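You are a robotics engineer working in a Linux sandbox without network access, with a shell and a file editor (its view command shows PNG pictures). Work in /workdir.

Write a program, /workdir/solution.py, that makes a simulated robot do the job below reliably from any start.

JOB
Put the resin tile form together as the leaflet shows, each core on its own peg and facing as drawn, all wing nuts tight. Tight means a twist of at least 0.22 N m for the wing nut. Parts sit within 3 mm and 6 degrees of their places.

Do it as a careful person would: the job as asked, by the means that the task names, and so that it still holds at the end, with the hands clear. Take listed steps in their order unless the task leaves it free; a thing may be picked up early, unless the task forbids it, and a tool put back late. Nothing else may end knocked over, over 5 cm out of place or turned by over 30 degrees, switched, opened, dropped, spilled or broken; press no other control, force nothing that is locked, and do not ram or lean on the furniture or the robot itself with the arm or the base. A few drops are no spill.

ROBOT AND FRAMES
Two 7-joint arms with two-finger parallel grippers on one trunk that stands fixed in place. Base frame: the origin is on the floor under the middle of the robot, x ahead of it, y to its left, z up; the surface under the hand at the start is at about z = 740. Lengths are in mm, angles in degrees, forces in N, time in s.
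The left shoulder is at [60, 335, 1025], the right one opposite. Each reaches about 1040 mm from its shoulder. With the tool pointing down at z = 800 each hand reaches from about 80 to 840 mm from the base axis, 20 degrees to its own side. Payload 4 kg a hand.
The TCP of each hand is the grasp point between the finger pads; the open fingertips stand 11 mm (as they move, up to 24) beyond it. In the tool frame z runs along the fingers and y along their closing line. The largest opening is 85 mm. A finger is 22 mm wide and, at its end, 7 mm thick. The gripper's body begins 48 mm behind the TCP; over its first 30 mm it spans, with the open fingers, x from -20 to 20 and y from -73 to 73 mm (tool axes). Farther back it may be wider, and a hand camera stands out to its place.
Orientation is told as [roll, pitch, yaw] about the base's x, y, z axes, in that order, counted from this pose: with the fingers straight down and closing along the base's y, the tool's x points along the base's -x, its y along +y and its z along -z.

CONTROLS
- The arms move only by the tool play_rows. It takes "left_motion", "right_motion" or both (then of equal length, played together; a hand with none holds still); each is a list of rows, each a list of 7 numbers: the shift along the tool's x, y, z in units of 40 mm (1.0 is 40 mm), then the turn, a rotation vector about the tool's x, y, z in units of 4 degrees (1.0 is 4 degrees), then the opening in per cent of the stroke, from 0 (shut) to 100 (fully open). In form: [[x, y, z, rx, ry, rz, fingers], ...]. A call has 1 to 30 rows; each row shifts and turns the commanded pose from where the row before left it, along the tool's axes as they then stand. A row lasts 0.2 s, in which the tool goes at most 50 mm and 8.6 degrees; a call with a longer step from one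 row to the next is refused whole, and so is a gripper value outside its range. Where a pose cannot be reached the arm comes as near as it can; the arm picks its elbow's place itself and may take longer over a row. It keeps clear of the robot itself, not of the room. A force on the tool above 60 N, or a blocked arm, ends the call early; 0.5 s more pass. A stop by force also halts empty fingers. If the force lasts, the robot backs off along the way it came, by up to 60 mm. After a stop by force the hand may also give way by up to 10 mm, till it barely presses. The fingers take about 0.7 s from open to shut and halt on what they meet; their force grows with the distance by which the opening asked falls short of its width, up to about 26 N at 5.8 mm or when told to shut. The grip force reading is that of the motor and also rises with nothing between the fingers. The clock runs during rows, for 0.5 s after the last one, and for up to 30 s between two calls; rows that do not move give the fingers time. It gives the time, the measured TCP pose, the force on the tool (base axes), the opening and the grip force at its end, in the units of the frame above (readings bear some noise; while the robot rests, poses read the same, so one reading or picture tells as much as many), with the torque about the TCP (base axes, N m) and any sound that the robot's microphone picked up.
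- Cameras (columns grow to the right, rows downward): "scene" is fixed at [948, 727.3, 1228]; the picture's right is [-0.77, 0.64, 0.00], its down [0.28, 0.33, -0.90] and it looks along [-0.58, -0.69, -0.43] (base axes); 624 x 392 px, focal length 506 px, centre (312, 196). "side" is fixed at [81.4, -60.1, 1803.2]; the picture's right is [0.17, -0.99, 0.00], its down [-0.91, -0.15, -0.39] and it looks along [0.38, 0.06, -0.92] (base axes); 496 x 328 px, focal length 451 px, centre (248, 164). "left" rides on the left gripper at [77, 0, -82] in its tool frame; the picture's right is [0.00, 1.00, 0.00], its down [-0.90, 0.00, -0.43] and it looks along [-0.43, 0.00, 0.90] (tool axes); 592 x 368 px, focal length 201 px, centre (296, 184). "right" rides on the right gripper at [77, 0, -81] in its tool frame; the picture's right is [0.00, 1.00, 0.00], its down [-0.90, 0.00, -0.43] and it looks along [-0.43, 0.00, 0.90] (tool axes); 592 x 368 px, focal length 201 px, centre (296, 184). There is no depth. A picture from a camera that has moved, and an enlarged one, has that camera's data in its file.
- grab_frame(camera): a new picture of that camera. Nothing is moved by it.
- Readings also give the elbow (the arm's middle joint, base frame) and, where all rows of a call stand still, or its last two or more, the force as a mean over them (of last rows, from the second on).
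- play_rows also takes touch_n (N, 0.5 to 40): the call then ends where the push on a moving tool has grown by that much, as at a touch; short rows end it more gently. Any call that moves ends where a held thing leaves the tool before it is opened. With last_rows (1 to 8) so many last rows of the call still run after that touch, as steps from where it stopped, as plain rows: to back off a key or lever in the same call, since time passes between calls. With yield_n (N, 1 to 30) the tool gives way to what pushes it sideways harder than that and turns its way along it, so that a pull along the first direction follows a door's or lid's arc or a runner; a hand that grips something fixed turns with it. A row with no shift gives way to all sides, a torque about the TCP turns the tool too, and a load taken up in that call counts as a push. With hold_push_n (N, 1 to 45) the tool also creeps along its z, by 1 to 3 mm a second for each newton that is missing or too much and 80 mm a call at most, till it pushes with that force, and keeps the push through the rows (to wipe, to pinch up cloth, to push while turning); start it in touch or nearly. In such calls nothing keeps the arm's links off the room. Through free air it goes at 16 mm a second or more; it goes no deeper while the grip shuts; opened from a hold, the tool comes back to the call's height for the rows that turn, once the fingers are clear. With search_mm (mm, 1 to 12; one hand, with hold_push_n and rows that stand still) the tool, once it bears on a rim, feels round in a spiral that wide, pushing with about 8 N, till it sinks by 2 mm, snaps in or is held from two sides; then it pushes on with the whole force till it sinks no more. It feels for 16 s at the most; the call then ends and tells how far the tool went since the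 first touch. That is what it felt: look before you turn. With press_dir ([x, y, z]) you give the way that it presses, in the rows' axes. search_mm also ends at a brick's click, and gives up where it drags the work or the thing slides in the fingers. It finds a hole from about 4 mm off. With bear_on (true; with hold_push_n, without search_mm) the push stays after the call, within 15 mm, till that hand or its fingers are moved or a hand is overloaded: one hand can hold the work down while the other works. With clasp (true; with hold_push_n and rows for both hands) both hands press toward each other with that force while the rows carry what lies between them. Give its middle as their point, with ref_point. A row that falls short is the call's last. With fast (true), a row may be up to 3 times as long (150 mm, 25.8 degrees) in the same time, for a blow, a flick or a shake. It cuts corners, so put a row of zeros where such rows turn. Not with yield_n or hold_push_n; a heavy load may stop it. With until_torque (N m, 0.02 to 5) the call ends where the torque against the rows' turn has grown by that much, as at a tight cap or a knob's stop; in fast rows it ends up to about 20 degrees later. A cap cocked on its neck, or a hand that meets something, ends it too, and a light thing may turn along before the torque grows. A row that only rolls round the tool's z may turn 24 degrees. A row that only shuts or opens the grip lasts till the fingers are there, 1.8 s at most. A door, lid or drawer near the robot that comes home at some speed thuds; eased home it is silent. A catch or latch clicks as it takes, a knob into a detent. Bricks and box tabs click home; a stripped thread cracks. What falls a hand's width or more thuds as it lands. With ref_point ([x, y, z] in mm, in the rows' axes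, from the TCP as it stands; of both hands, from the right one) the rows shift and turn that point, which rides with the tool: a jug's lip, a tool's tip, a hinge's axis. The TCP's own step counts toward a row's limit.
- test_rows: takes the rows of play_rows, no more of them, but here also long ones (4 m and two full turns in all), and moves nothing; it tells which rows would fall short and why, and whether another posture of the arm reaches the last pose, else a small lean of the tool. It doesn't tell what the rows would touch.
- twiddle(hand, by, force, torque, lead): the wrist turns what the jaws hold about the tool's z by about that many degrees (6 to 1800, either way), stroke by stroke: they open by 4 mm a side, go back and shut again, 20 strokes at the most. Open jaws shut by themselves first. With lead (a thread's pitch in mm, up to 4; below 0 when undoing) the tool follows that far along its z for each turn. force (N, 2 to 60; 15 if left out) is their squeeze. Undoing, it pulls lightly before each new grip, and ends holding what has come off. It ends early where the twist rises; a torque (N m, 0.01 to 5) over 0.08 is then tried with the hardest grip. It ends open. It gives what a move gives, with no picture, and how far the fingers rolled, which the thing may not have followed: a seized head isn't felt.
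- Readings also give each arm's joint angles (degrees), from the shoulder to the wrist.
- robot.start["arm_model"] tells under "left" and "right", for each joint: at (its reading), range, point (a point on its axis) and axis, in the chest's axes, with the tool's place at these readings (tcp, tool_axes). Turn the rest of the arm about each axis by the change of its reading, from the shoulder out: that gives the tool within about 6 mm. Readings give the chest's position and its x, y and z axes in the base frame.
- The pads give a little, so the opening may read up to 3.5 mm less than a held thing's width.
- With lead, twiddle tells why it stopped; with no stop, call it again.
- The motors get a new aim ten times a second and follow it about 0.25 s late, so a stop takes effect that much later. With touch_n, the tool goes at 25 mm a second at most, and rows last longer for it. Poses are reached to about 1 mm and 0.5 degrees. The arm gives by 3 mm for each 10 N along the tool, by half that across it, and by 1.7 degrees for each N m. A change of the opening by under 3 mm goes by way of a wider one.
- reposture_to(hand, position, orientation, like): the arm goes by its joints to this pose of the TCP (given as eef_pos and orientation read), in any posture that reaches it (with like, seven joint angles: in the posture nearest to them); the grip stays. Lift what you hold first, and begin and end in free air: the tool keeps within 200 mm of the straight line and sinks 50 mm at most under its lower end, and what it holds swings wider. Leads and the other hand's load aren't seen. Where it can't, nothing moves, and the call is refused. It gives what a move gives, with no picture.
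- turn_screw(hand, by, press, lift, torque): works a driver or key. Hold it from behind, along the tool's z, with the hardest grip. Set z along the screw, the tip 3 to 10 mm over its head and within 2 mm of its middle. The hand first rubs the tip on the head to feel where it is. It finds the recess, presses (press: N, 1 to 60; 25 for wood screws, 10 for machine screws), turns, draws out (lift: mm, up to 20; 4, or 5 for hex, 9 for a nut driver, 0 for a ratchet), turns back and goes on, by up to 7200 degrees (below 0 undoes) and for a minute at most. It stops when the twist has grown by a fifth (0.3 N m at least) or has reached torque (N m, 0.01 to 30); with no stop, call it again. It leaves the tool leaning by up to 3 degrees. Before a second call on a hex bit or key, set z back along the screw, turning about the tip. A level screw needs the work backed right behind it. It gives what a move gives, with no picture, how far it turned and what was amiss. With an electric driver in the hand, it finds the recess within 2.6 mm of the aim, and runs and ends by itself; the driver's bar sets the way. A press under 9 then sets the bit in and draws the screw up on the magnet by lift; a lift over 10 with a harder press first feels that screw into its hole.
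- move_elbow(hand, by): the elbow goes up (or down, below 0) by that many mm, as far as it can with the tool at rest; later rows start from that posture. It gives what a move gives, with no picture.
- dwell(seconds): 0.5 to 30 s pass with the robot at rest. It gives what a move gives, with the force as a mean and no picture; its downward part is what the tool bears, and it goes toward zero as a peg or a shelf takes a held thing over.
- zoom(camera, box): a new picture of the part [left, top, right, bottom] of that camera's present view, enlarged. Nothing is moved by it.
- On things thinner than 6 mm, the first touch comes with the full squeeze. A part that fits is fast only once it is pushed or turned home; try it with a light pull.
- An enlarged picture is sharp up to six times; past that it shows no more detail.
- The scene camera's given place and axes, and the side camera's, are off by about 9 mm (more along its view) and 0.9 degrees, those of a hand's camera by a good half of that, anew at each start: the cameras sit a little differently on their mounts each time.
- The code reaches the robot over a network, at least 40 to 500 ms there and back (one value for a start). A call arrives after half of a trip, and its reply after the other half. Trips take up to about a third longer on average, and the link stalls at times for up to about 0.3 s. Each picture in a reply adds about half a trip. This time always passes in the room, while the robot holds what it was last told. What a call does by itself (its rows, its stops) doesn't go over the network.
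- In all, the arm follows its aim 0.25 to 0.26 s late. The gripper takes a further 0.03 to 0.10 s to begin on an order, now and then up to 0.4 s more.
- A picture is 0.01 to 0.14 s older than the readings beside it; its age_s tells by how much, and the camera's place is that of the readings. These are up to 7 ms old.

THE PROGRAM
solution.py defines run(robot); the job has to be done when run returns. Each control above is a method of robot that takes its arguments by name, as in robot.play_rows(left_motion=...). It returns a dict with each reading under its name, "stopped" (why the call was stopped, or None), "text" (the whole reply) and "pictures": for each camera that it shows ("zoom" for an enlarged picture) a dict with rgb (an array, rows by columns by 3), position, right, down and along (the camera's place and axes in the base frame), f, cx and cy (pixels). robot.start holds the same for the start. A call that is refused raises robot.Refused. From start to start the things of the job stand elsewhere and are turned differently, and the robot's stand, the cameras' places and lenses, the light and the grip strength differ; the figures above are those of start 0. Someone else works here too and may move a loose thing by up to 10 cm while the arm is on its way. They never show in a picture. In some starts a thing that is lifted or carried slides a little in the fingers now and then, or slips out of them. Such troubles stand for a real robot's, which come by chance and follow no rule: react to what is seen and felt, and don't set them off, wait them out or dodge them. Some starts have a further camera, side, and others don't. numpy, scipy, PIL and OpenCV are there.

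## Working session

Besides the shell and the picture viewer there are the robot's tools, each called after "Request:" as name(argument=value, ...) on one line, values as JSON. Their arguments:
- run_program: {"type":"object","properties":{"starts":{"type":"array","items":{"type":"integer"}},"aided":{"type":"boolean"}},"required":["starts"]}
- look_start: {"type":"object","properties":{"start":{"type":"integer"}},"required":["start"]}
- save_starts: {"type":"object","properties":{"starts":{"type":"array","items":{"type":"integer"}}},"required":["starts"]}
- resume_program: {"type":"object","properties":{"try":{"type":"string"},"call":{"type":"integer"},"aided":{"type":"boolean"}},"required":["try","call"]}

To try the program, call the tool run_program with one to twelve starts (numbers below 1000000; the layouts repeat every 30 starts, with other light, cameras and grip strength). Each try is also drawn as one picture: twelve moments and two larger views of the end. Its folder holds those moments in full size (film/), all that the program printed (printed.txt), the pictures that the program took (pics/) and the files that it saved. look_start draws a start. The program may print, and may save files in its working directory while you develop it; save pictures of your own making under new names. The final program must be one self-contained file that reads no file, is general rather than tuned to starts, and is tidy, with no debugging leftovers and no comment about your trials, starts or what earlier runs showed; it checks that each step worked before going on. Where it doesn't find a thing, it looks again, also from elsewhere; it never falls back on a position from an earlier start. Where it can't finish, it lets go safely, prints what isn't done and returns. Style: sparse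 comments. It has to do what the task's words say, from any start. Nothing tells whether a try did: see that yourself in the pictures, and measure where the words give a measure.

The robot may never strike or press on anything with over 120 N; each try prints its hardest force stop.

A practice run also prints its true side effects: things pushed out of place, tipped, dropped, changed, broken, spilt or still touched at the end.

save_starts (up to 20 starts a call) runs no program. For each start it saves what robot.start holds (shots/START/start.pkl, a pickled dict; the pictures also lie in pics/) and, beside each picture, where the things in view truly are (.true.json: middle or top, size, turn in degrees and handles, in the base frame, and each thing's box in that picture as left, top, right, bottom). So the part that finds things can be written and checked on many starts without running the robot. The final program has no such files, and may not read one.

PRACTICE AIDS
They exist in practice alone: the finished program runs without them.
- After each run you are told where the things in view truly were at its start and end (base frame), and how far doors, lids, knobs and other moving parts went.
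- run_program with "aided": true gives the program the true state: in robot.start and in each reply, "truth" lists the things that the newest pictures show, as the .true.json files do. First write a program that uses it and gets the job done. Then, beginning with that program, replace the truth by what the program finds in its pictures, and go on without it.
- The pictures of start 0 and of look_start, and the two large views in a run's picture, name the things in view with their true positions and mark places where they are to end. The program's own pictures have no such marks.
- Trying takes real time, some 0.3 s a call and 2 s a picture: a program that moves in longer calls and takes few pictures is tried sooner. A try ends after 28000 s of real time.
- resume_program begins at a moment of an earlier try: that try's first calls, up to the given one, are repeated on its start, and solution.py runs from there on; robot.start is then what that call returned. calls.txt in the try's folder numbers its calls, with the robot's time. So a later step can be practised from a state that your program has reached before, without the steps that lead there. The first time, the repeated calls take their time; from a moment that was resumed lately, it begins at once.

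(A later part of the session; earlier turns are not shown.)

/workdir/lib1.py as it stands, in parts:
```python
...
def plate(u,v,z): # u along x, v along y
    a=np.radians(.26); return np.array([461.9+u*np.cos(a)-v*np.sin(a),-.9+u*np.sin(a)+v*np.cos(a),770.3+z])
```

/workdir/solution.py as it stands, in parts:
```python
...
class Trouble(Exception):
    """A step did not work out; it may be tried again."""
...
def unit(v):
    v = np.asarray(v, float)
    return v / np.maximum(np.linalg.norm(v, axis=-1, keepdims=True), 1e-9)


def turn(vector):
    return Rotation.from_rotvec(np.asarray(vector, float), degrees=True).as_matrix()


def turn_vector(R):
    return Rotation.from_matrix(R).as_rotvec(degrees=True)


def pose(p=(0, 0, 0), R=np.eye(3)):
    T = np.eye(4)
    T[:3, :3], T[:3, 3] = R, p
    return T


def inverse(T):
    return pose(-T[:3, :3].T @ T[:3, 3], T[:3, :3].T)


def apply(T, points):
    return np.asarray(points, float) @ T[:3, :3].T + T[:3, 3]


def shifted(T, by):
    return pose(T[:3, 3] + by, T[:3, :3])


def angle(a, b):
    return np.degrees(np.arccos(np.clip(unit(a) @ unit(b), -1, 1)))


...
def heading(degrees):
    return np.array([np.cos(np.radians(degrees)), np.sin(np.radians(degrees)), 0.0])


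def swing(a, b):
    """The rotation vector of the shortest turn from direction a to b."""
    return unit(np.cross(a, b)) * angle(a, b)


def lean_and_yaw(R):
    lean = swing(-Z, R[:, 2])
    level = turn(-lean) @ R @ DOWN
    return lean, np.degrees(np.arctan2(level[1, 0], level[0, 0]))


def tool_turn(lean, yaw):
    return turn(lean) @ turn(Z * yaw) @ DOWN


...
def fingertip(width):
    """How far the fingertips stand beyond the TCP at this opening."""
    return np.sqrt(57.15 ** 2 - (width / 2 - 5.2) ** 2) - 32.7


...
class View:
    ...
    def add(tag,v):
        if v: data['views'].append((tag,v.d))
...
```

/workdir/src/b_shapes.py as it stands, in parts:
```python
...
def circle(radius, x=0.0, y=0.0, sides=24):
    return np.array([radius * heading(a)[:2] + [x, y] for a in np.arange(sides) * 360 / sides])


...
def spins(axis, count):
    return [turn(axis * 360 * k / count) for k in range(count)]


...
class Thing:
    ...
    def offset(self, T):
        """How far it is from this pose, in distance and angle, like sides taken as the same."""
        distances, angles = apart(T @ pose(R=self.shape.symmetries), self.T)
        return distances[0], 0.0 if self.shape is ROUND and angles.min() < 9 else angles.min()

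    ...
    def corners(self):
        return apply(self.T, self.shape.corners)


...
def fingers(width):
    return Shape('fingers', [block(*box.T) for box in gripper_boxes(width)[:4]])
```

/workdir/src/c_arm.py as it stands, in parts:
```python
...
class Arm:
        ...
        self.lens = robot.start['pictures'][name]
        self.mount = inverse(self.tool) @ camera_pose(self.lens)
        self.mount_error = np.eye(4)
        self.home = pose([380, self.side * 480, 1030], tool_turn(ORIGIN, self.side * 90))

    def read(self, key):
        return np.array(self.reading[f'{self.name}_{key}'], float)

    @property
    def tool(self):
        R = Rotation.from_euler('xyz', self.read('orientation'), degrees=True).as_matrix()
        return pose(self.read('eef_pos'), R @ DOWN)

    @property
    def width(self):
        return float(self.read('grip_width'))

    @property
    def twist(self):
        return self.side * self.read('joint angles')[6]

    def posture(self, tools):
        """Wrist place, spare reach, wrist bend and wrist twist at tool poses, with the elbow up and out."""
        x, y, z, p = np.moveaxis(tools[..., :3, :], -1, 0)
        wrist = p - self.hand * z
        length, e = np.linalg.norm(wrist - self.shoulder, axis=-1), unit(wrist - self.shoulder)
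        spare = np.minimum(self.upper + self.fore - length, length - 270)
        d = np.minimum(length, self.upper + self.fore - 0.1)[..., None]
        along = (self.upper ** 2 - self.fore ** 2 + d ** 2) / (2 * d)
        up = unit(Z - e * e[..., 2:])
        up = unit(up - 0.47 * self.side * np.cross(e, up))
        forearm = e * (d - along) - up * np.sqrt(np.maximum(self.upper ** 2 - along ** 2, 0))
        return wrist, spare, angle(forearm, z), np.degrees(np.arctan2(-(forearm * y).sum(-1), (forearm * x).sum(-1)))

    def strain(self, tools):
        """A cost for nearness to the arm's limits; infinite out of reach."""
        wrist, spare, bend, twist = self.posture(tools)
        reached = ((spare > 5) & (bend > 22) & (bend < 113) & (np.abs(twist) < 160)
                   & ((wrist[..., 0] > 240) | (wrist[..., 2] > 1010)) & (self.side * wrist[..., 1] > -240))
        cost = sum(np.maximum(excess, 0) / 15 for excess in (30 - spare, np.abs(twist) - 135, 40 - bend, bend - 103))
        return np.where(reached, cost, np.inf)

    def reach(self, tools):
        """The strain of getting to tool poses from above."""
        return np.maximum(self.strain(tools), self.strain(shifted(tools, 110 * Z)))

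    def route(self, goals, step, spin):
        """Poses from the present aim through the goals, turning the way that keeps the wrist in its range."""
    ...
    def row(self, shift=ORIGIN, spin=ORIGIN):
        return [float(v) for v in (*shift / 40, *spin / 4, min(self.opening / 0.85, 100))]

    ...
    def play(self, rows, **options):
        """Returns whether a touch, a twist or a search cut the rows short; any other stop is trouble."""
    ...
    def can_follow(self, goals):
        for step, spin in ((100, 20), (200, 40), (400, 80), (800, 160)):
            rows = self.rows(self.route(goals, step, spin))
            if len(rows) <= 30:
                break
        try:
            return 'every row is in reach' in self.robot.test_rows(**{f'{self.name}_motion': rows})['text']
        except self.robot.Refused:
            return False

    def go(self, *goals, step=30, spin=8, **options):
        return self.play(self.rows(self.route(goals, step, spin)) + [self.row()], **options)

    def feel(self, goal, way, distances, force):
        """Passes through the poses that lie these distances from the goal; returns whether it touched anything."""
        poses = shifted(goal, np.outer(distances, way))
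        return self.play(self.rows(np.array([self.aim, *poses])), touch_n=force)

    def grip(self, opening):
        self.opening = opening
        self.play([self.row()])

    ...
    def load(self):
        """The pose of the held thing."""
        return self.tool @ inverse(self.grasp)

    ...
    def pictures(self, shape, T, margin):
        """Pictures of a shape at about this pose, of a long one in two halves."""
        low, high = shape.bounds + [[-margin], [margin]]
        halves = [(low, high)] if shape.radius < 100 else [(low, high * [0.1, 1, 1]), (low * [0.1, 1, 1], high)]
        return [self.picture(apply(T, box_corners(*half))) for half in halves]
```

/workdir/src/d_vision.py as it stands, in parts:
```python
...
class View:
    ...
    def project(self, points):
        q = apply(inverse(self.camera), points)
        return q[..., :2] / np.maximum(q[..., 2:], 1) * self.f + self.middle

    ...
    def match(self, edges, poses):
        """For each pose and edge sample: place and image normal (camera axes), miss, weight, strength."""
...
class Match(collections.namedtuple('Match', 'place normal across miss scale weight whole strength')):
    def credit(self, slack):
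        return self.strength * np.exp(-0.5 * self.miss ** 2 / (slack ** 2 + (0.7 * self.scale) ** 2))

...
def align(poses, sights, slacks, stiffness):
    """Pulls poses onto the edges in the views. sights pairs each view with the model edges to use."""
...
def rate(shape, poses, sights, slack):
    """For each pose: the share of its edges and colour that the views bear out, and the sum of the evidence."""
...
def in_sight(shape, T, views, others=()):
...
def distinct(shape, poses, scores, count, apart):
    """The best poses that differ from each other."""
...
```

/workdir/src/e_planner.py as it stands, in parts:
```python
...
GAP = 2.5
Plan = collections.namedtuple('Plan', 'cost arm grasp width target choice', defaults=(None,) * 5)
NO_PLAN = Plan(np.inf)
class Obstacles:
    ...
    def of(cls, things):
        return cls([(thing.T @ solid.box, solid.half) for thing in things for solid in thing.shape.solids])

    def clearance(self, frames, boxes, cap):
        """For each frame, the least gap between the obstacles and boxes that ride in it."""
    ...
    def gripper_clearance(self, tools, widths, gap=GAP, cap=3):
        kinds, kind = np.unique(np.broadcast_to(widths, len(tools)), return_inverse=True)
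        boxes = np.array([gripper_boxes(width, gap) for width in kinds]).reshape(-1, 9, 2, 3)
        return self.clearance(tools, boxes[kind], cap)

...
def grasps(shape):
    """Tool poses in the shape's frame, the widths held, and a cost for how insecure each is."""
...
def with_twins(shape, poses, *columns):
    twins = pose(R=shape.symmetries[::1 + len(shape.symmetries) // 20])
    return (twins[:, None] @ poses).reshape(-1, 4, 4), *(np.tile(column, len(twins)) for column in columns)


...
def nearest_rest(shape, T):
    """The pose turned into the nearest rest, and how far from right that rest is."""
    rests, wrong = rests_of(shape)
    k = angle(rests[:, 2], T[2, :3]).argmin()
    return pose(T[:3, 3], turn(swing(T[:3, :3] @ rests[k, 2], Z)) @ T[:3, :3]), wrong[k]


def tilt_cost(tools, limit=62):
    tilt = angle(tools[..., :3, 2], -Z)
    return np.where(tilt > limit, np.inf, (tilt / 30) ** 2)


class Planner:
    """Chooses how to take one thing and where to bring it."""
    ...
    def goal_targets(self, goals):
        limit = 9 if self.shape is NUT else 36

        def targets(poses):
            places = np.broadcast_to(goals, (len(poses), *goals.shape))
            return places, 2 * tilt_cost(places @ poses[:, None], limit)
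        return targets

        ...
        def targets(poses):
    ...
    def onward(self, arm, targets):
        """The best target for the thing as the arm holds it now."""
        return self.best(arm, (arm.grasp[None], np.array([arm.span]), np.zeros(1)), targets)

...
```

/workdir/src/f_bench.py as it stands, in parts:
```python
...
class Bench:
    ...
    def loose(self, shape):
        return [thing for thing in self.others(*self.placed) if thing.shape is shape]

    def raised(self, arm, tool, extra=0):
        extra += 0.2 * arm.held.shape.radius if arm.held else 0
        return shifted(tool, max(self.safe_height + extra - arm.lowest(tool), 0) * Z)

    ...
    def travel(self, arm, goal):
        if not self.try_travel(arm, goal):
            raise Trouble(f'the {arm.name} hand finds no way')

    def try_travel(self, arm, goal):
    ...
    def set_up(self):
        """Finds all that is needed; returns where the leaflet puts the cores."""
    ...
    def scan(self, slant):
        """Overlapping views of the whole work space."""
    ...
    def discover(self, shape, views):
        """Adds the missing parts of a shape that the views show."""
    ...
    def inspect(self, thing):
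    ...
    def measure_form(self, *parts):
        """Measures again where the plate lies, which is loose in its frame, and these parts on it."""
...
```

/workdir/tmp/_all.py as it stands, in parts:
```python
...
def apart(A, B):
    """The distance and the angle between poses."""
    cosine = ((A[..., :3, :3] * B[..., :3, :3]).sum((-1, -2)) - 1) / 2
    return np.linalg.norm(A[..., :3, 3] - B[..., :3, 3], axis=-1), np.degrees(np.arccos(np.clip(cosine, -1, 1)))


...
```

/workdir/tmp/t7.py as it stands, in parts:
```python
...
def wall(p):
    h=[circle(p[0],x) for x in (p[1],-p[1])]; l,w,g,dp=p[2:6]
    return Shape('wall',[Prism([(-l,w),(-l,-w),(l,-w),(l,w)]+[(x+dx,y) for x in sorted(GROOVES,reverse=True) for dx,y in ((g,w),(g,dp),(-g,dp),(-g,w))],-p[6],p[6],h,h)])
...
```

```bash
cd /workdir; cat > src/g_hands.py <<'E'

# ---------------------------------------------------------------- handling

STANDOFF = 40


class Handler(Bench):
    """Takes things up and puts them down."""

    def __init__(self, robot):
        super().__init__(robot)
        self.shunned, self.doubted = [], False

    def planner(self, thing):
        return Planner(thing, self.others(thing), self.board.T, self.arms, self.shunned)

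    def opening(self, thing, tool, width):
        """The widest useful opening for which there is room."""
        obstacles = Obstacles.of(self.others(thing))
        gap = next((gap for gap in (8, 5) if obstacles.gripper_clearance(tool[None], width, gap)[0] > 2), GAP)
        return min(width + 2 * gap, 85)

    def pick(self, thing, plan):
        arm, shape, others = plan.arm, thing.shape, self.others(thing)
        arm.opening = self.opening(thing, thing.T @ plan.grasp, plan.width)
        self.shunned.append(thing.T @ plan.grasp)
        self.travel(arm, thing.T @ plan.grasp @ pose(-STANDOFF * Z))
        views = arm.pictures(shape, thing.T, 10)
        T = fit(shape, thing.T, thing.views + views, others, (1,), FLAT).T
        score = rate(shape, T[None], in_sight(shape, T, views, others), 0.7)[0][0]
        log('last look', score, apart(T, thing.T), truth(Thing(shape, T)), pic=(views, [Thing(shape, T)], others))  #dbg
        self.doubted = score < 0.3 and not self.doubted
        if self.doubted:
            self.shunned.pop()
            raise Trouble('it seems to have been moved')
        if score >= 0.3:
            thing.T = T
        self.take_hold(arm, thing, plan)
        self.shunned.pop()
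        arm.go(shifted(arm.aim, 15 * Z), step=5)

    def take_hold(self, arm, thing, plan):
        tool, opening = thing.T @ plan.grasp, arm.opening
        distances = [*range(STANDOFF - 4, 6, -4), 6, 4.5, 3, 1.5, 0, 0]
        if arm.feel(tool, -tool[:3, 2], distances, 4):
            log('touched at', P(inverse(tool) @ arm.tool), F(arm))  #dbg
            if apart(tool, arm.tool)[0] > 5:
                arm.withdraw(STANDOFF)
                raise Trouble('the fingers met something')
            arm.withdraw(1 + fingertip(plan.width) - fingertip(opening))
        arm.grip(0)
        miss = inverse(tool) @ arm.tool
        log('gripped', arm.width, plan.width, P(miss), F(arm))  #dbg
        if not plan.width - 4.5 < arm.width < plan.width + 2:
            arm.grip(opening)
            arm.withdraw(STANDOFF)
            raise Trouble('the fingers did not close on it')
        arm.held, arm.span = thing, plan.width
        arm.grasp = plan.grasp @ pose(miss[:3, 3] * [1, 0, 1], turn(turn_vector(miss[:3, :3]) * Y))

    def check_grasp(self, arm):
        """Measures how the thing lies between the fingers, where it may have slid or turned."""
        shape = arm.held.shape
        if arm.width < arm.span / 3:
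            raise Trouble('the fingers are empty')
        views = arm.pictures(shape, arm.load, 10)
        tool = views[0].tool
        T, axes = tool @ inverse(arm.grasp), np.kron(np.eye(2), tool[:3, :3])
        firm, free = (axes @ np.diag([k, 30, k, 30, k, 30]) @ axes.T for k in (3, 0.01))
        found = fit(shape, T, views, (), (0.8,), firm)
        slides = np.array(list(itertools.product(range(-9, 10, 3), [0], range(-3, 13, 3), range(-8, 9))))
        pads = tool @ pose((fingertip(arm.span) - 6) * Z)
        slides = pose(slides[:, :3], turn(slides[:, 3:] * Y * min(200 / shape.radius, 6)))
        poses, sights = pads @ slides @ inverse(pads) @ T, [(view, shape.sketch) for view in views]
        poses = align(poses[np.argsort(-rate(shape, poses, sights, 1.5)[0])[:60]], sights, (2, 1.5, 1, 1, 0.7), free)
        slid = max([fit(shape, start, views, (), (1,), free)
                    for start in [T, *distinct(shape, poses, rate(shape, poses, sights, 0.7)[0], 4, 1.5)]],
                   key=lambda one: one.evidence)
        log('in hand', arm.width, found.score, D(tool, T, found.T), '| slid', slid.score, D(tool, T, slid.T), truth(Thing(shape, T), tool), pic=(views, [found, slid]))  #dbg
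        if slid.score > max(found.score + 0.07, 0.35) and slid.evidence > found.evidence:
            found = slid
        if found.score > 0.25:
            arm.grasp = inverse(found.T) @ tool
        arm.held.T = arm.load

    def bring(self, arm, targets):
        """Carries the held thing to above the best target; returns the plan for it, as the thing then lies in the hand."""
        planner = self.planner(arm.held)
        plan = planner.onward(arm, targets(planner))
        if plan.arm:
            self.travel(arm, self.raised(arm, plan.target @ arm.grasp))
        self.check_grasp(arm)
        return planner.onward(arm, targets(planner))

    def lower(self, arm, target, entry, force, beyond):
        """Lowers the held thing, slowly where it may touch; returns by how much it stopped short."""
        tool = target @ arm.grasp
        above = shifted(tool, (entry + 4) * Z)
        self.travel(arm, shifted(above, 10 * Z))
        arm.go(above, step=4)
        lag = inverse(arm.tool) @ above
        slow = np.arange(entry + 3, max(entry - 4, 3), -1.2)
        heights = [*slow, *np.arange(entry - 4, 3, -4), *np.arange(3, -beyond - 0.1, -1), -beyond]
        touched = arm.feel(tool @ lag, Z, heights, force)
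        log('lowered', touched, 'lag', P(lag), 'at', P(inverse(target) @ arm.load), F(arm))  #dbg
        return arm.load[2, 3] - target[2, 3]

    def release(self, arm):
        thing, arm.held = arm.held, None
        thing.T = arm.load
        arm.grip(self.opening(thing, arm.tool, max(arm.span, arm.width)))
        arm.withdraw(STANDOFF)

    def put_down(self, arm):
        thing = arm.held
        thing.moves += 1
        plan = self.bring(arm, Planner.rest_targets)
        if not plan.arm:
            raise Trouble('there is no place to put it down')
        log('put down', P(inverse(self.board.T) @ plan.target), P(plan.target @ arm.grasp), plan.cost)  #dbg
        self.lower(arm, plan.target, 8, 3, 1)
        self.release(arm)
        thing.T = self.fallen(thing)

    def fallen(self, thing):
        """Where a thing that was let go probably lies."""
        T = nearest_rest(thing.shape, thing.T)[0]
        return shifted(T, (self.board.centre[2] + MAT - apply(T, thing.shape.corners)[:, 2].min()) * Z)

    def hand_over(self, giver):
        """Passes the held thing to the other hand, which takes it so that it can hold it upright."""
        thing, taker = giver.held, next(arm for arm in self.arms if arm is not giver)
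        self.travel(giver, self.raised(giver, giver.aim))
        self.check_grasp(giver)
        for tool, plan in self.planner(thing).meetings(giver, taker):
            if self.try_travel(giver, tool):
                break
        else:
            return giver
        self.check_grasp(giver)
        taker.opening = min(plan.width + 16, 85)
        standoff = thing.T @ plan.grasp @ pose(-STANDOFF * Z)
        way = [standoff @ pose(-90 * Z), standoff]
        log('meeting', P(thing.T), P(tool), P(standoff), plan.cost, P(plan.grasp))  #dbg
        if not taker.can_follow([*way, thing.T @ plan.grasp]):
            log('cannot meet', taker.last)  #dbg
            self.shunned.append(tool)
            return giver
        taker.go(*way)
        thing.views = giver.pictures(thing.shape, thing.T, 10) + taker.pictures(thing.shape, thing.T, 10)
        seen = fit(thing.shape, thing.T, thing.views, [view.fingers for view in thing.views], stiffness=10 * LOOSE)
        log('meeting seen', seen.score, apart(seen.T, thing.T), pic=(thing.views, [seen]))  #dbg
        thing.T = seen.T
        try:
            self.take_hold(taker, thing, plan)
        except Trouble:
            taker.go(way[0], taker.home)
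            raise
        giver.held = None
        giver.grip(min(giver.span + 24, 85))
        giver.go(giver.aim @ pose(-130 * Z), giver.home)
        return taker

    def drag(self, thing):
        """Slides a thing that cannot be gripped where it lies into the open, with the fingertips pressed on it."""
        plan, shift = self.planner(thing).slide()
        if not plan.arm:
            raise Trouble('it can be neither gripped nor slid')
        arm, tool = plan.arm, thing.T @ plan.grasp
        log('drag', P(tool), shift, plan.cost)  #dbg
        arm.opening = 0
        self.travel(arm, shifted(tool, 25 * Z))
        if arm.feel(tool, Z, [22, 18, 14, *range(12, -9, -2)], 3):
            rows = arm.rows(arm.route([shifted(arm.aim, shift)], 3, 8))
            arm.play(rows, hold_push_n=6, press_dir=[float(v) for v in -tool[2, :3]])
            log('dragged', P(arm.tool), F(arm))  #dbg
            thing.T = shifted(thing.T, shift)
        arm.go(shifted(arm.aim, STANDOFF * Z))

    def recover(self):
        """After trouble: puts down what a hand still holds, and notes where anything else may have fallen."""
        for arm in self.arms:
            if arm.held:
                arm.grip(0)
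                if arm.width < arm.span / 3:
                    arm.held.T = arm.load
                    arm.held.T, arm.held = self.fallen(arm.held), None
                else:
                    self.put_down(arm)
E
cat >> src/e_planner.py <<'E'

    def meetings(self, giver, taker):
        """Poses for the giving hand, each with the other hand's grasp; the best first."""
        poses, widths, costs = grasps(self.shape)
        upright = np.isfinite(tilt_cost(poses, 35))
        poses, widths, costs = with_twins(self.shape, poses[upright], widths[upright], (costs + tilt_cost(poses))[upright])
        hand = Obstacles([(giver.grasp @ pose(box.mean(0)), np.ptp(box, axis=0) / 2) for box in giver.boxes])
        gaps = hand.gripper_clearance(poses, widths, 8, 25)
        costs = np.where(gaps < 8, np.inf, costs + (25 - gaps) / 8)
        k = np.argsort(costs)[:12]
        leans = np.array([lean * heading(way) for lean in (25, 45, 60) for way in range(0, 360, 30)])
        turns = tool_turn(leans[:, None], np.arange(0, 360, 15)).reshape(-1, 3, 3) @ giver.grasp[:3, :3].T
        places = pose(np.array([[[430, 0, 980]], [[500, 0, 960]]]), turns).reshape(-1, 4, 4)
        costs = costs[k]
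        for arm, tools in ((giver, places[:, None] @ giver.grasp), (taker, places[:, None] @ poses[k])):
            costs = costs + arm.strain(tools) + tilt_cost(tools, 70) + 6 * (1 + arm.side * tools[..., 1, 2])
        for tool in self.shunned:
            costs += 3 * (apart(places @ giver.grasp, tool)[1] < 25)[:, None]
        for i in np.argsort(costs.min(1))[:20]:
            j = k[costs[i].argmin()]
            if costs[i].min() < np.inf and self.obstacles.gripper_clearance((places[i] @ poses[j])[None], 85, cap=30)[0] >= 30:
                yield places[i] @ giver.grasp, Plan(costs[i].min(), taker, poses[j], widths[j])

    def slide(self):
        """Where to press on the thing, and which way to slide it."""
        T, plan = self.thing.T, NO_PLAN
        shifts = np.array([30 * heading(way) for way in range(0, 360, 20)])
        start = self.obstacles.clearance(shifted(T, 2 * Z)[None], self.shape.bounds[None], 25)[0]
        near = self.obstacles.clearance(shifted(T, shifts / 3 + 2 * Z), self.shape.bounds[None], 25)
        room = self.obstacles.room(self.shape, shifted(nearest_rest(self.shape, T)[0], shifts + Z))
        ends = apply(inverse(self.board), self.thing.centre + shifts)
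        worth = room - 100 * (near < min(start, 0) - 0.5) - 100 * (ends[:, 0] < BOARD.bounds[0, 0]) - np.abs(ends[:, 1]) / 100
        shift = shifts[worth.argmax()]
        top = np.append(self.thing.centre[:2], self.thing.corners[:, 2].max() + fingertip(0))
        for arm, lean in itertools.product(self.arms, (0, 25)):
            tools = pose(top, tool_turn(lean * unit(np.cross(Z, shift)), np.arange(0, 360, 15)))
            gaps = np.minimum(*(self.obstacles.gripper_clearance(shifted(tools, by), 0, 0, 6) for by in (-2 * Z, shift)))
            costs = arm.reach(tools) + lean / 10 + (6 - gaps) / 2
            if costs.min() < plan.cost:
                plan = Plan(costs.min(), arm, inverse(T) @ tools[costs.argmin()])
        return plan, shift
E
cat > src/h_job.py <<'E'

# ---------------------------------------------------------------- the job

ATTEMPTS = 12
WINGS = 33.6
NUT_SEAT = 53
TIGHT = 0.33


class Assembly(Handler):
    def goals(self, thing, place, arm=None):
        """The poses in which the thing may go to its place, and the kind of turn that each is."""
        shape = thing.shape
        if len(thing.tried) >= shape.keys:
            thing.tried.clear()
            thing.misses += 1
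        turns = np.array(spins(Z, 12)) if shape is NUT else shape.symmetries
        goals, kinds = self.plate.T @ place @ pose(R=turns), np.arange(len(turns)) % shape.keys
        wanted = ~np.isin(kinds, list(thing.tried))
        if shape is NUT and arm:
            wanted &= np.abs(arm.posture(goals @ arm.grasp)[3] + 70) < 35
        return goals[wanted], kinds[wanted]

    def sits(self, thing, place, tolerance):
        T = inverse(self.plate.T @ place) @ thing.T
        if thing.shape is NUT:
            return np.hypot(*T[:2, 3]) < tolerance and -3 < T[2, 3] < 14 and angle(T[:3, 2], Z) < 12
        distance, turned = thing.offset(self.plate.T @ place)
        return distance < tolerance and turned < min(5, 250 / thing.shape.radius)

    def choose(self, shape, place, attempt):
        """A loose part of this shape; first of all one that is on the plate already."""
        if not self.loose(shape):
            self.discover(shape, self.scan(0.25 * (-1) ** attempt))
        if not self.loose(shape):
            raise Trouble('it is nowhere to be seen')

        def rank(thing):
            x, y, z = apply(inverse(self.plate.T), thing.centre)
            return not (abs(x) < 70 and abs(y) < 150 and z > 0), thing.moves == 0, np.hypot(x - place[0, 3], y - place[1, 3])
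        return min(self.loose(shape), key=rank)

    def insert(self, arm, goal, entry):
        """Returns whether the held thing went all the way down."""
        thing = arm.held
        short = self.lower(arm, goal, entry, 2.5 if thing.shape.radius > 40 else 4, 2.5)
        if thing.shape is NUT:
            return self.start_thread(arm, goal, short)
        may_search = short < entry - 5 or (thing.shape is not WALL and (thing.shape.keys == 1 or thing.misses))
        if short > 1.5 and may_search:
            arm.feel_for_hole()
            short = arm.load[2, 3] - goal[2, 3]
            log('searched', P(inverse(goal) @ arm.load), F(arm), arm.reading['stopped'])  #dbg
        if short < 1.5 and thing.shape is ROUND:
            self.centre_turn(arm, goal)
        return short < 1.5

    def centre_turn(self, arm, goal):
        """Turns a core that looks the same all round to the middle of the play on its peg."""
        start, ends = arm.tool, []
        for sense in (1, -1):
            arm.spin(goal[:3, 3], 22 * sense, 1.5, until_torque=0.06)
            ends.append(turn_vector(arm.tool[:3, :3] @ start[:3, :3].T)[2])
        log('play', ends)  #dbg
        arm.spin(goal[:3, 3], (ends[0] - ends[1]) / 2, 3)

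    def start_thread(self, arm, goal, short):
        """Turns the nut under light pressure till it is down over the stud's tip."""
        for searching in (False, True):
            if searching:
                arm.feel_for_hole()
                log('searched', P(inverse(goal) @ arm.load), F(arm), arm.reading['stopped'])  #dbg
            arm.spin(arm.load[:3, 3], -90, 8, hold_push_n=4, until_torque=0.15)
            log('thread', P(inverse(goal) @ arm.load), F(arm), arm.reading['stopped'])  #dbg
            if arm.load[2, 3] - goal[2, 3] < 10.5:
                return True
        return False

    def seat(self, arm, place, entry):
        """Brings the held thing to its place; returns whether it was then seen to sit there."""
        thing, shape = arm.held, arm.held.shape
        for _ in range(shape.keys + 2):
            goals, kinds = self.goals(thing, place, arm)
            plan = self.bring(arm, lambda planner: planner.goal_targets(goals))
            if not plan.arm:
                break
            log('goal', plan.choice, plan.cost, P(plan.target @ arm.grasp))  #dbg
            if self.insert(arm, plan.target, entry):
                self.release(arm)
                views = arm.pictures(shape, thing.T, 8)
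                start = thing.T if shape is NUT else plan.target
                seen = fit(shape, start, views, self.others(thing), (1.5, 1), FLAT)
                log('confirm', seen.score, P(inverse(plan.target) @ seen.T), truth(seen), pic=(views, [seen], self.others(thing)))  #dbg
                thing.T = seen.T if seen.score > 0.5 else thing.T
                return seen.score > 0.5 and self.sits(thing, place, 1.8)
            thing.tried.add(kinds[plan.choice])
            arm.go(shifted(arm.aim, (entry + 10 + plan.target[2, 3] - arm.load[2, 3]) * Z), step=8)
        self.put_down(arm)
        self.measure_form()
        return False

    def attempt(self, thing, place, entry):
        """Brings a thing to its place, or nearer to where that can be done; returns whether it sits."""
        self.inspect(thing)
        if self.sits(thing, place, 2.7):
            return True
        plan = self.planner(thing).plan(self.goals(thing, place)[0])
        if not plan.arm:
            self.drag(thing)
            return False
        log('plan', plan.arm.name, plan.cost, plan.choice, 'grasp', P(plan.grasp), plan.width, 'tool', P(thing.T @ plan.grasp))  #dbg
        self.pick(thing, plan)
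        arm = plan.arm
        if plan.choice is None:
            if nearest_rest(thing.shape, plan.target)[1] > 10 and (thing.shape is WALL or thing.moves > 1):
                arm = self.hand_over(arm)
            self.put_down(arm)
            return False
        return self.seat(arm, place, entry)

    def install(self, shape, place, entry):
        """entry is how far above its place a part first meets its pegs, studs or grooves."""
        self.shunned.clear()
        for attempt in range(ATTEMPTS):
            log('=====', shape.name, place[:3, 3], attempt)  #dbg
            try:
                self.recover()
                thing = self.choose(shape, place, attempt)
                if self.attempt(thing, place, entry) and (shape is not NUT or self.tighten(thing, place)):
                    self.placed.append(thing)
                    return
            except Trouble as trouble:
                print(f'{shape.name}: {trouble}; trying again')
        raise Trouble(f'a {shape.name} could not be put in its place')

    def tighten(self, nut, place):
        """Screws a nut that is on its stud down by its wings; returns whether it is down and tight."""
        stud = (self.plate.T @ place)[:3, 3]
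        centre = stud + (fingertip(WINGS) - 3) * Z
        arm = min(self.arms, key=lambda arm: arm.reach(pose(centre, tool_turn(ORIGIN, np.arange(0, 360, 30)))).min()
                  + (apart(arm.aim, arm.home)[0] < 20))
        wings = np.degrees(np.arctan2(nut.T[1, 0], nut.T[0, 0]))
        arm.opening, tight = WINGS + 14, False
        for stroke in range(30):
            tools = pose(centre, tool_turn(ORIGIN, wings + np.array([90, -90])))
            tool = tools[np.abs(arm.posture(tools)[3] + 60).argmin()]
            if stroke:
                arm.go(tool, spin=23, fast=True)
            else:
                self.travel(arm, shifted(tool, 30 * Z))
                if arm.feel(tool, Z, range(27, -1, -3), 4):
                    raise Trouble('the fingers met something')
            idle = arm.torque
            arm.grip(0)
            if abs(arm.width - WINGS) > 4:
                log('wings missed', arm.width)  #dbg
                break
            if arm.screw(110 - arm.twist, 22, until_torque=0.1):
                while arm.twist < 150 and not tight and arm.width > WINGS - 4:
                    arm.screw(min(40, 152 - arm.twist), 2, until_torque=max(TIGHT + 0.03 + idle - arm.torque, 0.05))
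                    tight = arm.torque - idle > TIGHT
                    log(' slow', arm.twist, arm.width, idle, F(arm))  #dbg
            log('stroke', stroke, arm.twist, arm.width, P(inverse(self.plate.T @ place) @ arm.tool), F(arm))  #dbg
            wings = lean_and_yaw(arm.tool[:3, :3])[1] + 90
            arm.grip(WINGS + 14)
            if tight:
                break
        arm.grip(WINGS + 14)
        arm.withdraw(STANDOFF)
        nut.T = pose(stud, turn(wings * Z))
        self.inspect(nut)
        log('nut', tight, P(inverse(self.plate.T @ place) @ nut.T))  #dbg
        return tight and np.linalg.norm(nut.centre - stud) < 2.7

    def steps(self, cores):
        """The leaflet's steps in their order: shape, place and entry height of each part."""
        yield LINER, pose(4 * Z, turn(90 * Z)), 18
        self.measure_form()
        for side in (1, -1):
            yield WALL, pose([36 * side, 0, 17], turn(90 * side * Z)), STUD_TOP
        walls = self.placed[-2:]
        self.measure_form(*walls)
        for groove in GROOVES:
            a, b = (apply(inverse(self.plate.T) @ wall.T, [[groove, 0, 0], [-groove, 0, 0]]) for wall in walls)
            a, b = (ends[np.abs(ends[:, 1] - groove).argmin()] for ends in (a, b))
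            yield DIVIDER, pose((a + b) / 2 * [1, 1, 0] + 21 * Z, turn(swing(X, (a - b) * [1, 1, 0]))), 26
        self.measure_form()
        for core, place in cores.items():
            yield core, place, 10
        self.measure_form()
        for side in (1, -1):
            yield BAR, pose([0, 117 * side, 39]), 23
        self.measure_form()
        for x, y in STUDS:
            yield NUT, pose([x, y, NUT_SEAT]), 13

    def clear(self):
        """Lets go of everything and takes the hands away."""
        for step in (self.recover, self.recover, *(functools.partial(self.park, arm) for arm in self.arms)):
            try:
                step()
            except Trouble as trouble:
                print(f'While clearing the hands: {trouble}')

    def report(self):
        missing = collections.Counter(PARTS) - collections.Counter(thing.shape for thing in self.placed)
        parts = ', '.join(f'{count} x {shape.name}' for shape, count in missing.items())
        print(f'Not done: {parts}.' if missing else 'The form is put together and the wing nuts are tight.')


def run(robot):
    assembly = Assembly(robot)
    try:
        for step in assembly.steps(assembly.set_up()):
            assembly.install(*step)
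    except (Trouble, robot.Refused) as trouble:
        print(f'Stopped: {trouble}')
    assembly.clear()
    assembly.report()
E
python - <<'E'
p='/workdir/src/c_arm.py'; s=open(p).read()
s=s.replace('''    def grip(self, opening):''','''    def withdraw(self, distance):
        self.go(self.aim @ pose(-distance * Z), step=12)

    def feel_for_hole(self):
        self.play([self.row()] * 3, hold_push_n=8, search_mm=3, press_dir=[float(v) for v in -self.tool[2, :3]])

    def spin(self, point, by, step, **options):
        """Turns about the upright line through a point."""
        turns = pose(R=turn(np.outer(np.linspace(0, by, int(abs(by) / step) + 2), Z)))
        return self.play(self.rows(pose(point) @ turns @ pose(-point) @ self.aim), **options)

    def screw(self, by, step, **options):
        """Turns clockwise about the tool's axis and follows a thread down."""
        count = int(by / step) + 1
        return self.play([self.row(by / count / 240 * Z, by / count * Z)] * count, **options)

    def grip(self, opening):''')
s=s.replace('''    def posture(self''','''    @property
    def torque(self):
        return self.read('wrist_torque')[2]

    def posture(self''')
s=s.replace('''            return 'every row is in reach' in self.robot.test_rows(**{f'{self.name}_motion': rows})['text']
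''','''            text = self.robot.test_rows(**{f'{self.name}_motion': rows})['text']
            self.last = text  #dbg
            if 'every row is in reach' not in text: log('unreachable', P(goals[-1]), np.round(self.posture(goals[-1])[1:]), text[-230:], v=2)  #dbg
            return 'every row is in reach' in text
''')
open(p,'w').write(s)
E
cat > src/z_debug.py <<'E'

# ---- debug
import os, pickle, time, sys
LEVEL_V = 2
CLOCK = {'t': 0.0, 'n': 0, 'truth': [], 'pics': 0, 't0': time.time(), 'calls': 0}
np.set_printoptions(precision=2, suppress=True, linewidth=250)
LOGF = open('log.txt', 'w')
NAMES = {'floor liner': LINER, 'grooved wall': WALL, 'clamp bar': BAR, 'divider': DIVIDER, 'wing nut': NUT, 'red triangle core': TRIANGLE, 'green round core': ROUND, 'yellow diamond core': DIAMOND, 'blue cross core': CROSS}
def fmt(a):
    if isinstance(a, (float, np.floating)): return f'{a:.2f}'
    if isinstance(a, (tuple, list)): return '(' + ' '.join(fmt(x) for x in a) + ')'
    if isinstance(a, np.ndarray): return '[' + ' '.join(fmt(x) for x in a) + ']' if a.ndim else fmt(float(a))
    return str(a)
def V3(v, d=1): return '[' + ' '.join(f'{x:.{d}f}' for x in v) + ']'
def P(T):
    R = T[:3, :3]
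    if R[2, 2] < -0.3:
        lean, yaw = lean_and_yaw(R); return f'{V3(T[:3, 3])}v{V3(lean[:2], 0)}{yaw:.0f}'
    lean = swing(Z, R[:, 2]); L = turn(-lean) @ R
    return f'{V3(T[:3, 3])}^{V3(lean[:2])}{np.degrees(np.arctan2(L[1, 0], L[0, 0])):.1f}'
def D(tool, A, B):
    R = tool[:3, :3]; return V3(R.T @ (B[:3, 3] - A[:3, 3])) + V3(R.T @ turn_vector(B[:3, :3] @ A[:3, :3].T))
def F(arm): return 'F' + V3(arm.read('ft_force')) + 'T' + V3(arm.read('wrist_torque'), 2)
def truth(thing, tool=None):
    ts = [t for t in CLOCK['truth'] if NAMES.get(t['name']) is thing.shape]
    if not ts: return ''
    t = min(ts, key=lambda t: np.linalg.norm(t['centre'] - thing.centre)); d = t['centre'] - thing.centre
    return f"true{V3(d if tool is None else tool[:3, :3].T @ d)}y{t['yaw']:.0f}t{t['tilt']}"
def overlay(view, things, others):
    im = view.rgb.copy()
    for k, t in enumerate(things):
        for v, e in in_sight(t.shape, t.T, [view], others):
            m = view.match(e, t.T[None]); uv = view.project(apply(t.T, e[:, 0]))
            for p, w, c in zip(uv, m.weight[0], m.credit(0.5)[0]):
                if w > 0: cv2.circle(im, tuple(int(x) for x in np.rint(p)), 1, ((0, 255, 255) if c > 0.5 else (255, 0, 255)) if k == 0 else (255, 255, 0), -1 if k == 0 else 1)
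    return im
def pack(v): return dict(jpg=cv2.imencode('.png', v.rgb)[1], f=v.f, middle=v.middle, tool=v.tool, arm=v.arm.name, mount=v.arm.mount, error=v.arm.mount_error, w=v.fingers.shape.bounds[1, 1])
def log(*a, v=1, pic=None, **k):
    tag = ''
    if pic and pic[0]:
        CLOCK['n'] += 1; tag = f" #{CLOCK['n']}"
        ims = [overlay(view, pic[1], pic[2] if len(pic) > 2 else ()) for view in pic[0][:4]]
        cv2.imwrite(f"d{CLOCK['n']:03d}.jpg", np.hstack(ims)[..., ::-1], [1, 88])
        if KEEP: pickle.dump(dict(what=a[0], views=[pack(x) for x in pic[0]], things=[(t.shape.name, t.T) for t in pic[1]], others=[(t.shape.name, t.T) for t in (pic[2] if len(pic) > 2 else ())], truth=CLOCK['truth']), open(f"d{CLOCK['n']:03d}.pkl", 'wb'))
    print(f"{CLOCK['t']:.0f} {'  ' * (v - 1)}" + ' '.join(fmt(x) for x in a) + tag, file=LOGF, flush=True)
def keep(name, views, bench):
    CLOCK['n'] += 1
    pickle.dump(dict(views=[pack(x) for x in views], others=[(t.shape.name, t.T) for t in bench.things], truth=CLOCK['start']), open(f"{name}{CLOCK['n']:03d}.pkl", 'wb'))
_print = print
def print(*a, **k):
    if 'file' not in k: log('PRINT', *a)
    _print(*a, **k)
class Spy:
    def __init__(s, robot):
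        s.r, s.start, s.Refused = robot, robot.start, robot.Refused; CLOCK['start'] = robot.start.get('truth', [])
    def __getattr__(s, name):
        def call(**k):
            r = getattr(s.r, name)(**k); CLOCK['calls'] += 1
            if 't' in r: CLOCK['t'] = r['t']
            if r.get('truth'): CLOCK['truth'] = r['truth']
            if r.get('stopped'): log('stop', f"call {CLOCK['calls']}", r['stopped'][:170], v=2)
            for key in r:
                if 'sound' in key or 'heard' in key or 'microphone' in key: log('SOUND', r[key])
            return r
        return call
KEEP = True
_run = run
def run(robot):
    import traceback
    try: MAIN(Spy(robot))
    except Exception:
        log(traceback.format_exc()); _print(traceback.format_exc()[-900:])
    log('END real', time.time() - CLOCK['t0'], 'calls', CLOCK['calls'])
MAIN = _run
E
cat > build.py <<'E'
"""build.py final | debug [extra.py]"""
import sys, re, glob
src = ''.join(open(f).read().rstrip('\n') + '\n\n' for f in sorted(glob.glob('/workdir/src/[a-h]_*.py'))).rstrip('\n') + '\n'
if sys.argv[1] == 'final':
    src = ''.join(l for l in src.splitlines(True) if not l.rstrip().endswith('#dbg'))
else:
    src += open('/workdir/src/z_debug.py').read() + ''.join(open(f).read() for f in sys.argv[2:])
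compile(src, 'solution.py', 'exec')
open('/workdir/solution.py', 'w').write(src)
print(len(src.splitlines()), 'lines')
E
python build.py debug; python -m pyflakes solution.py 2>&1 | head; grep -rhi "sound\|click\|thud" runs/0*/calls.txt | head -3 | cut -c1-300; head -5 runs/012_start0/calls.txt | cut -c1-250
```

```text
1860 lines
python3.13: No module named pyflakes
1 2.4 s play_rows
2 2.5 s test_rows
3 4.4 s play_rows
4 4.5 s zoom
5 4.8 s test_rows
```

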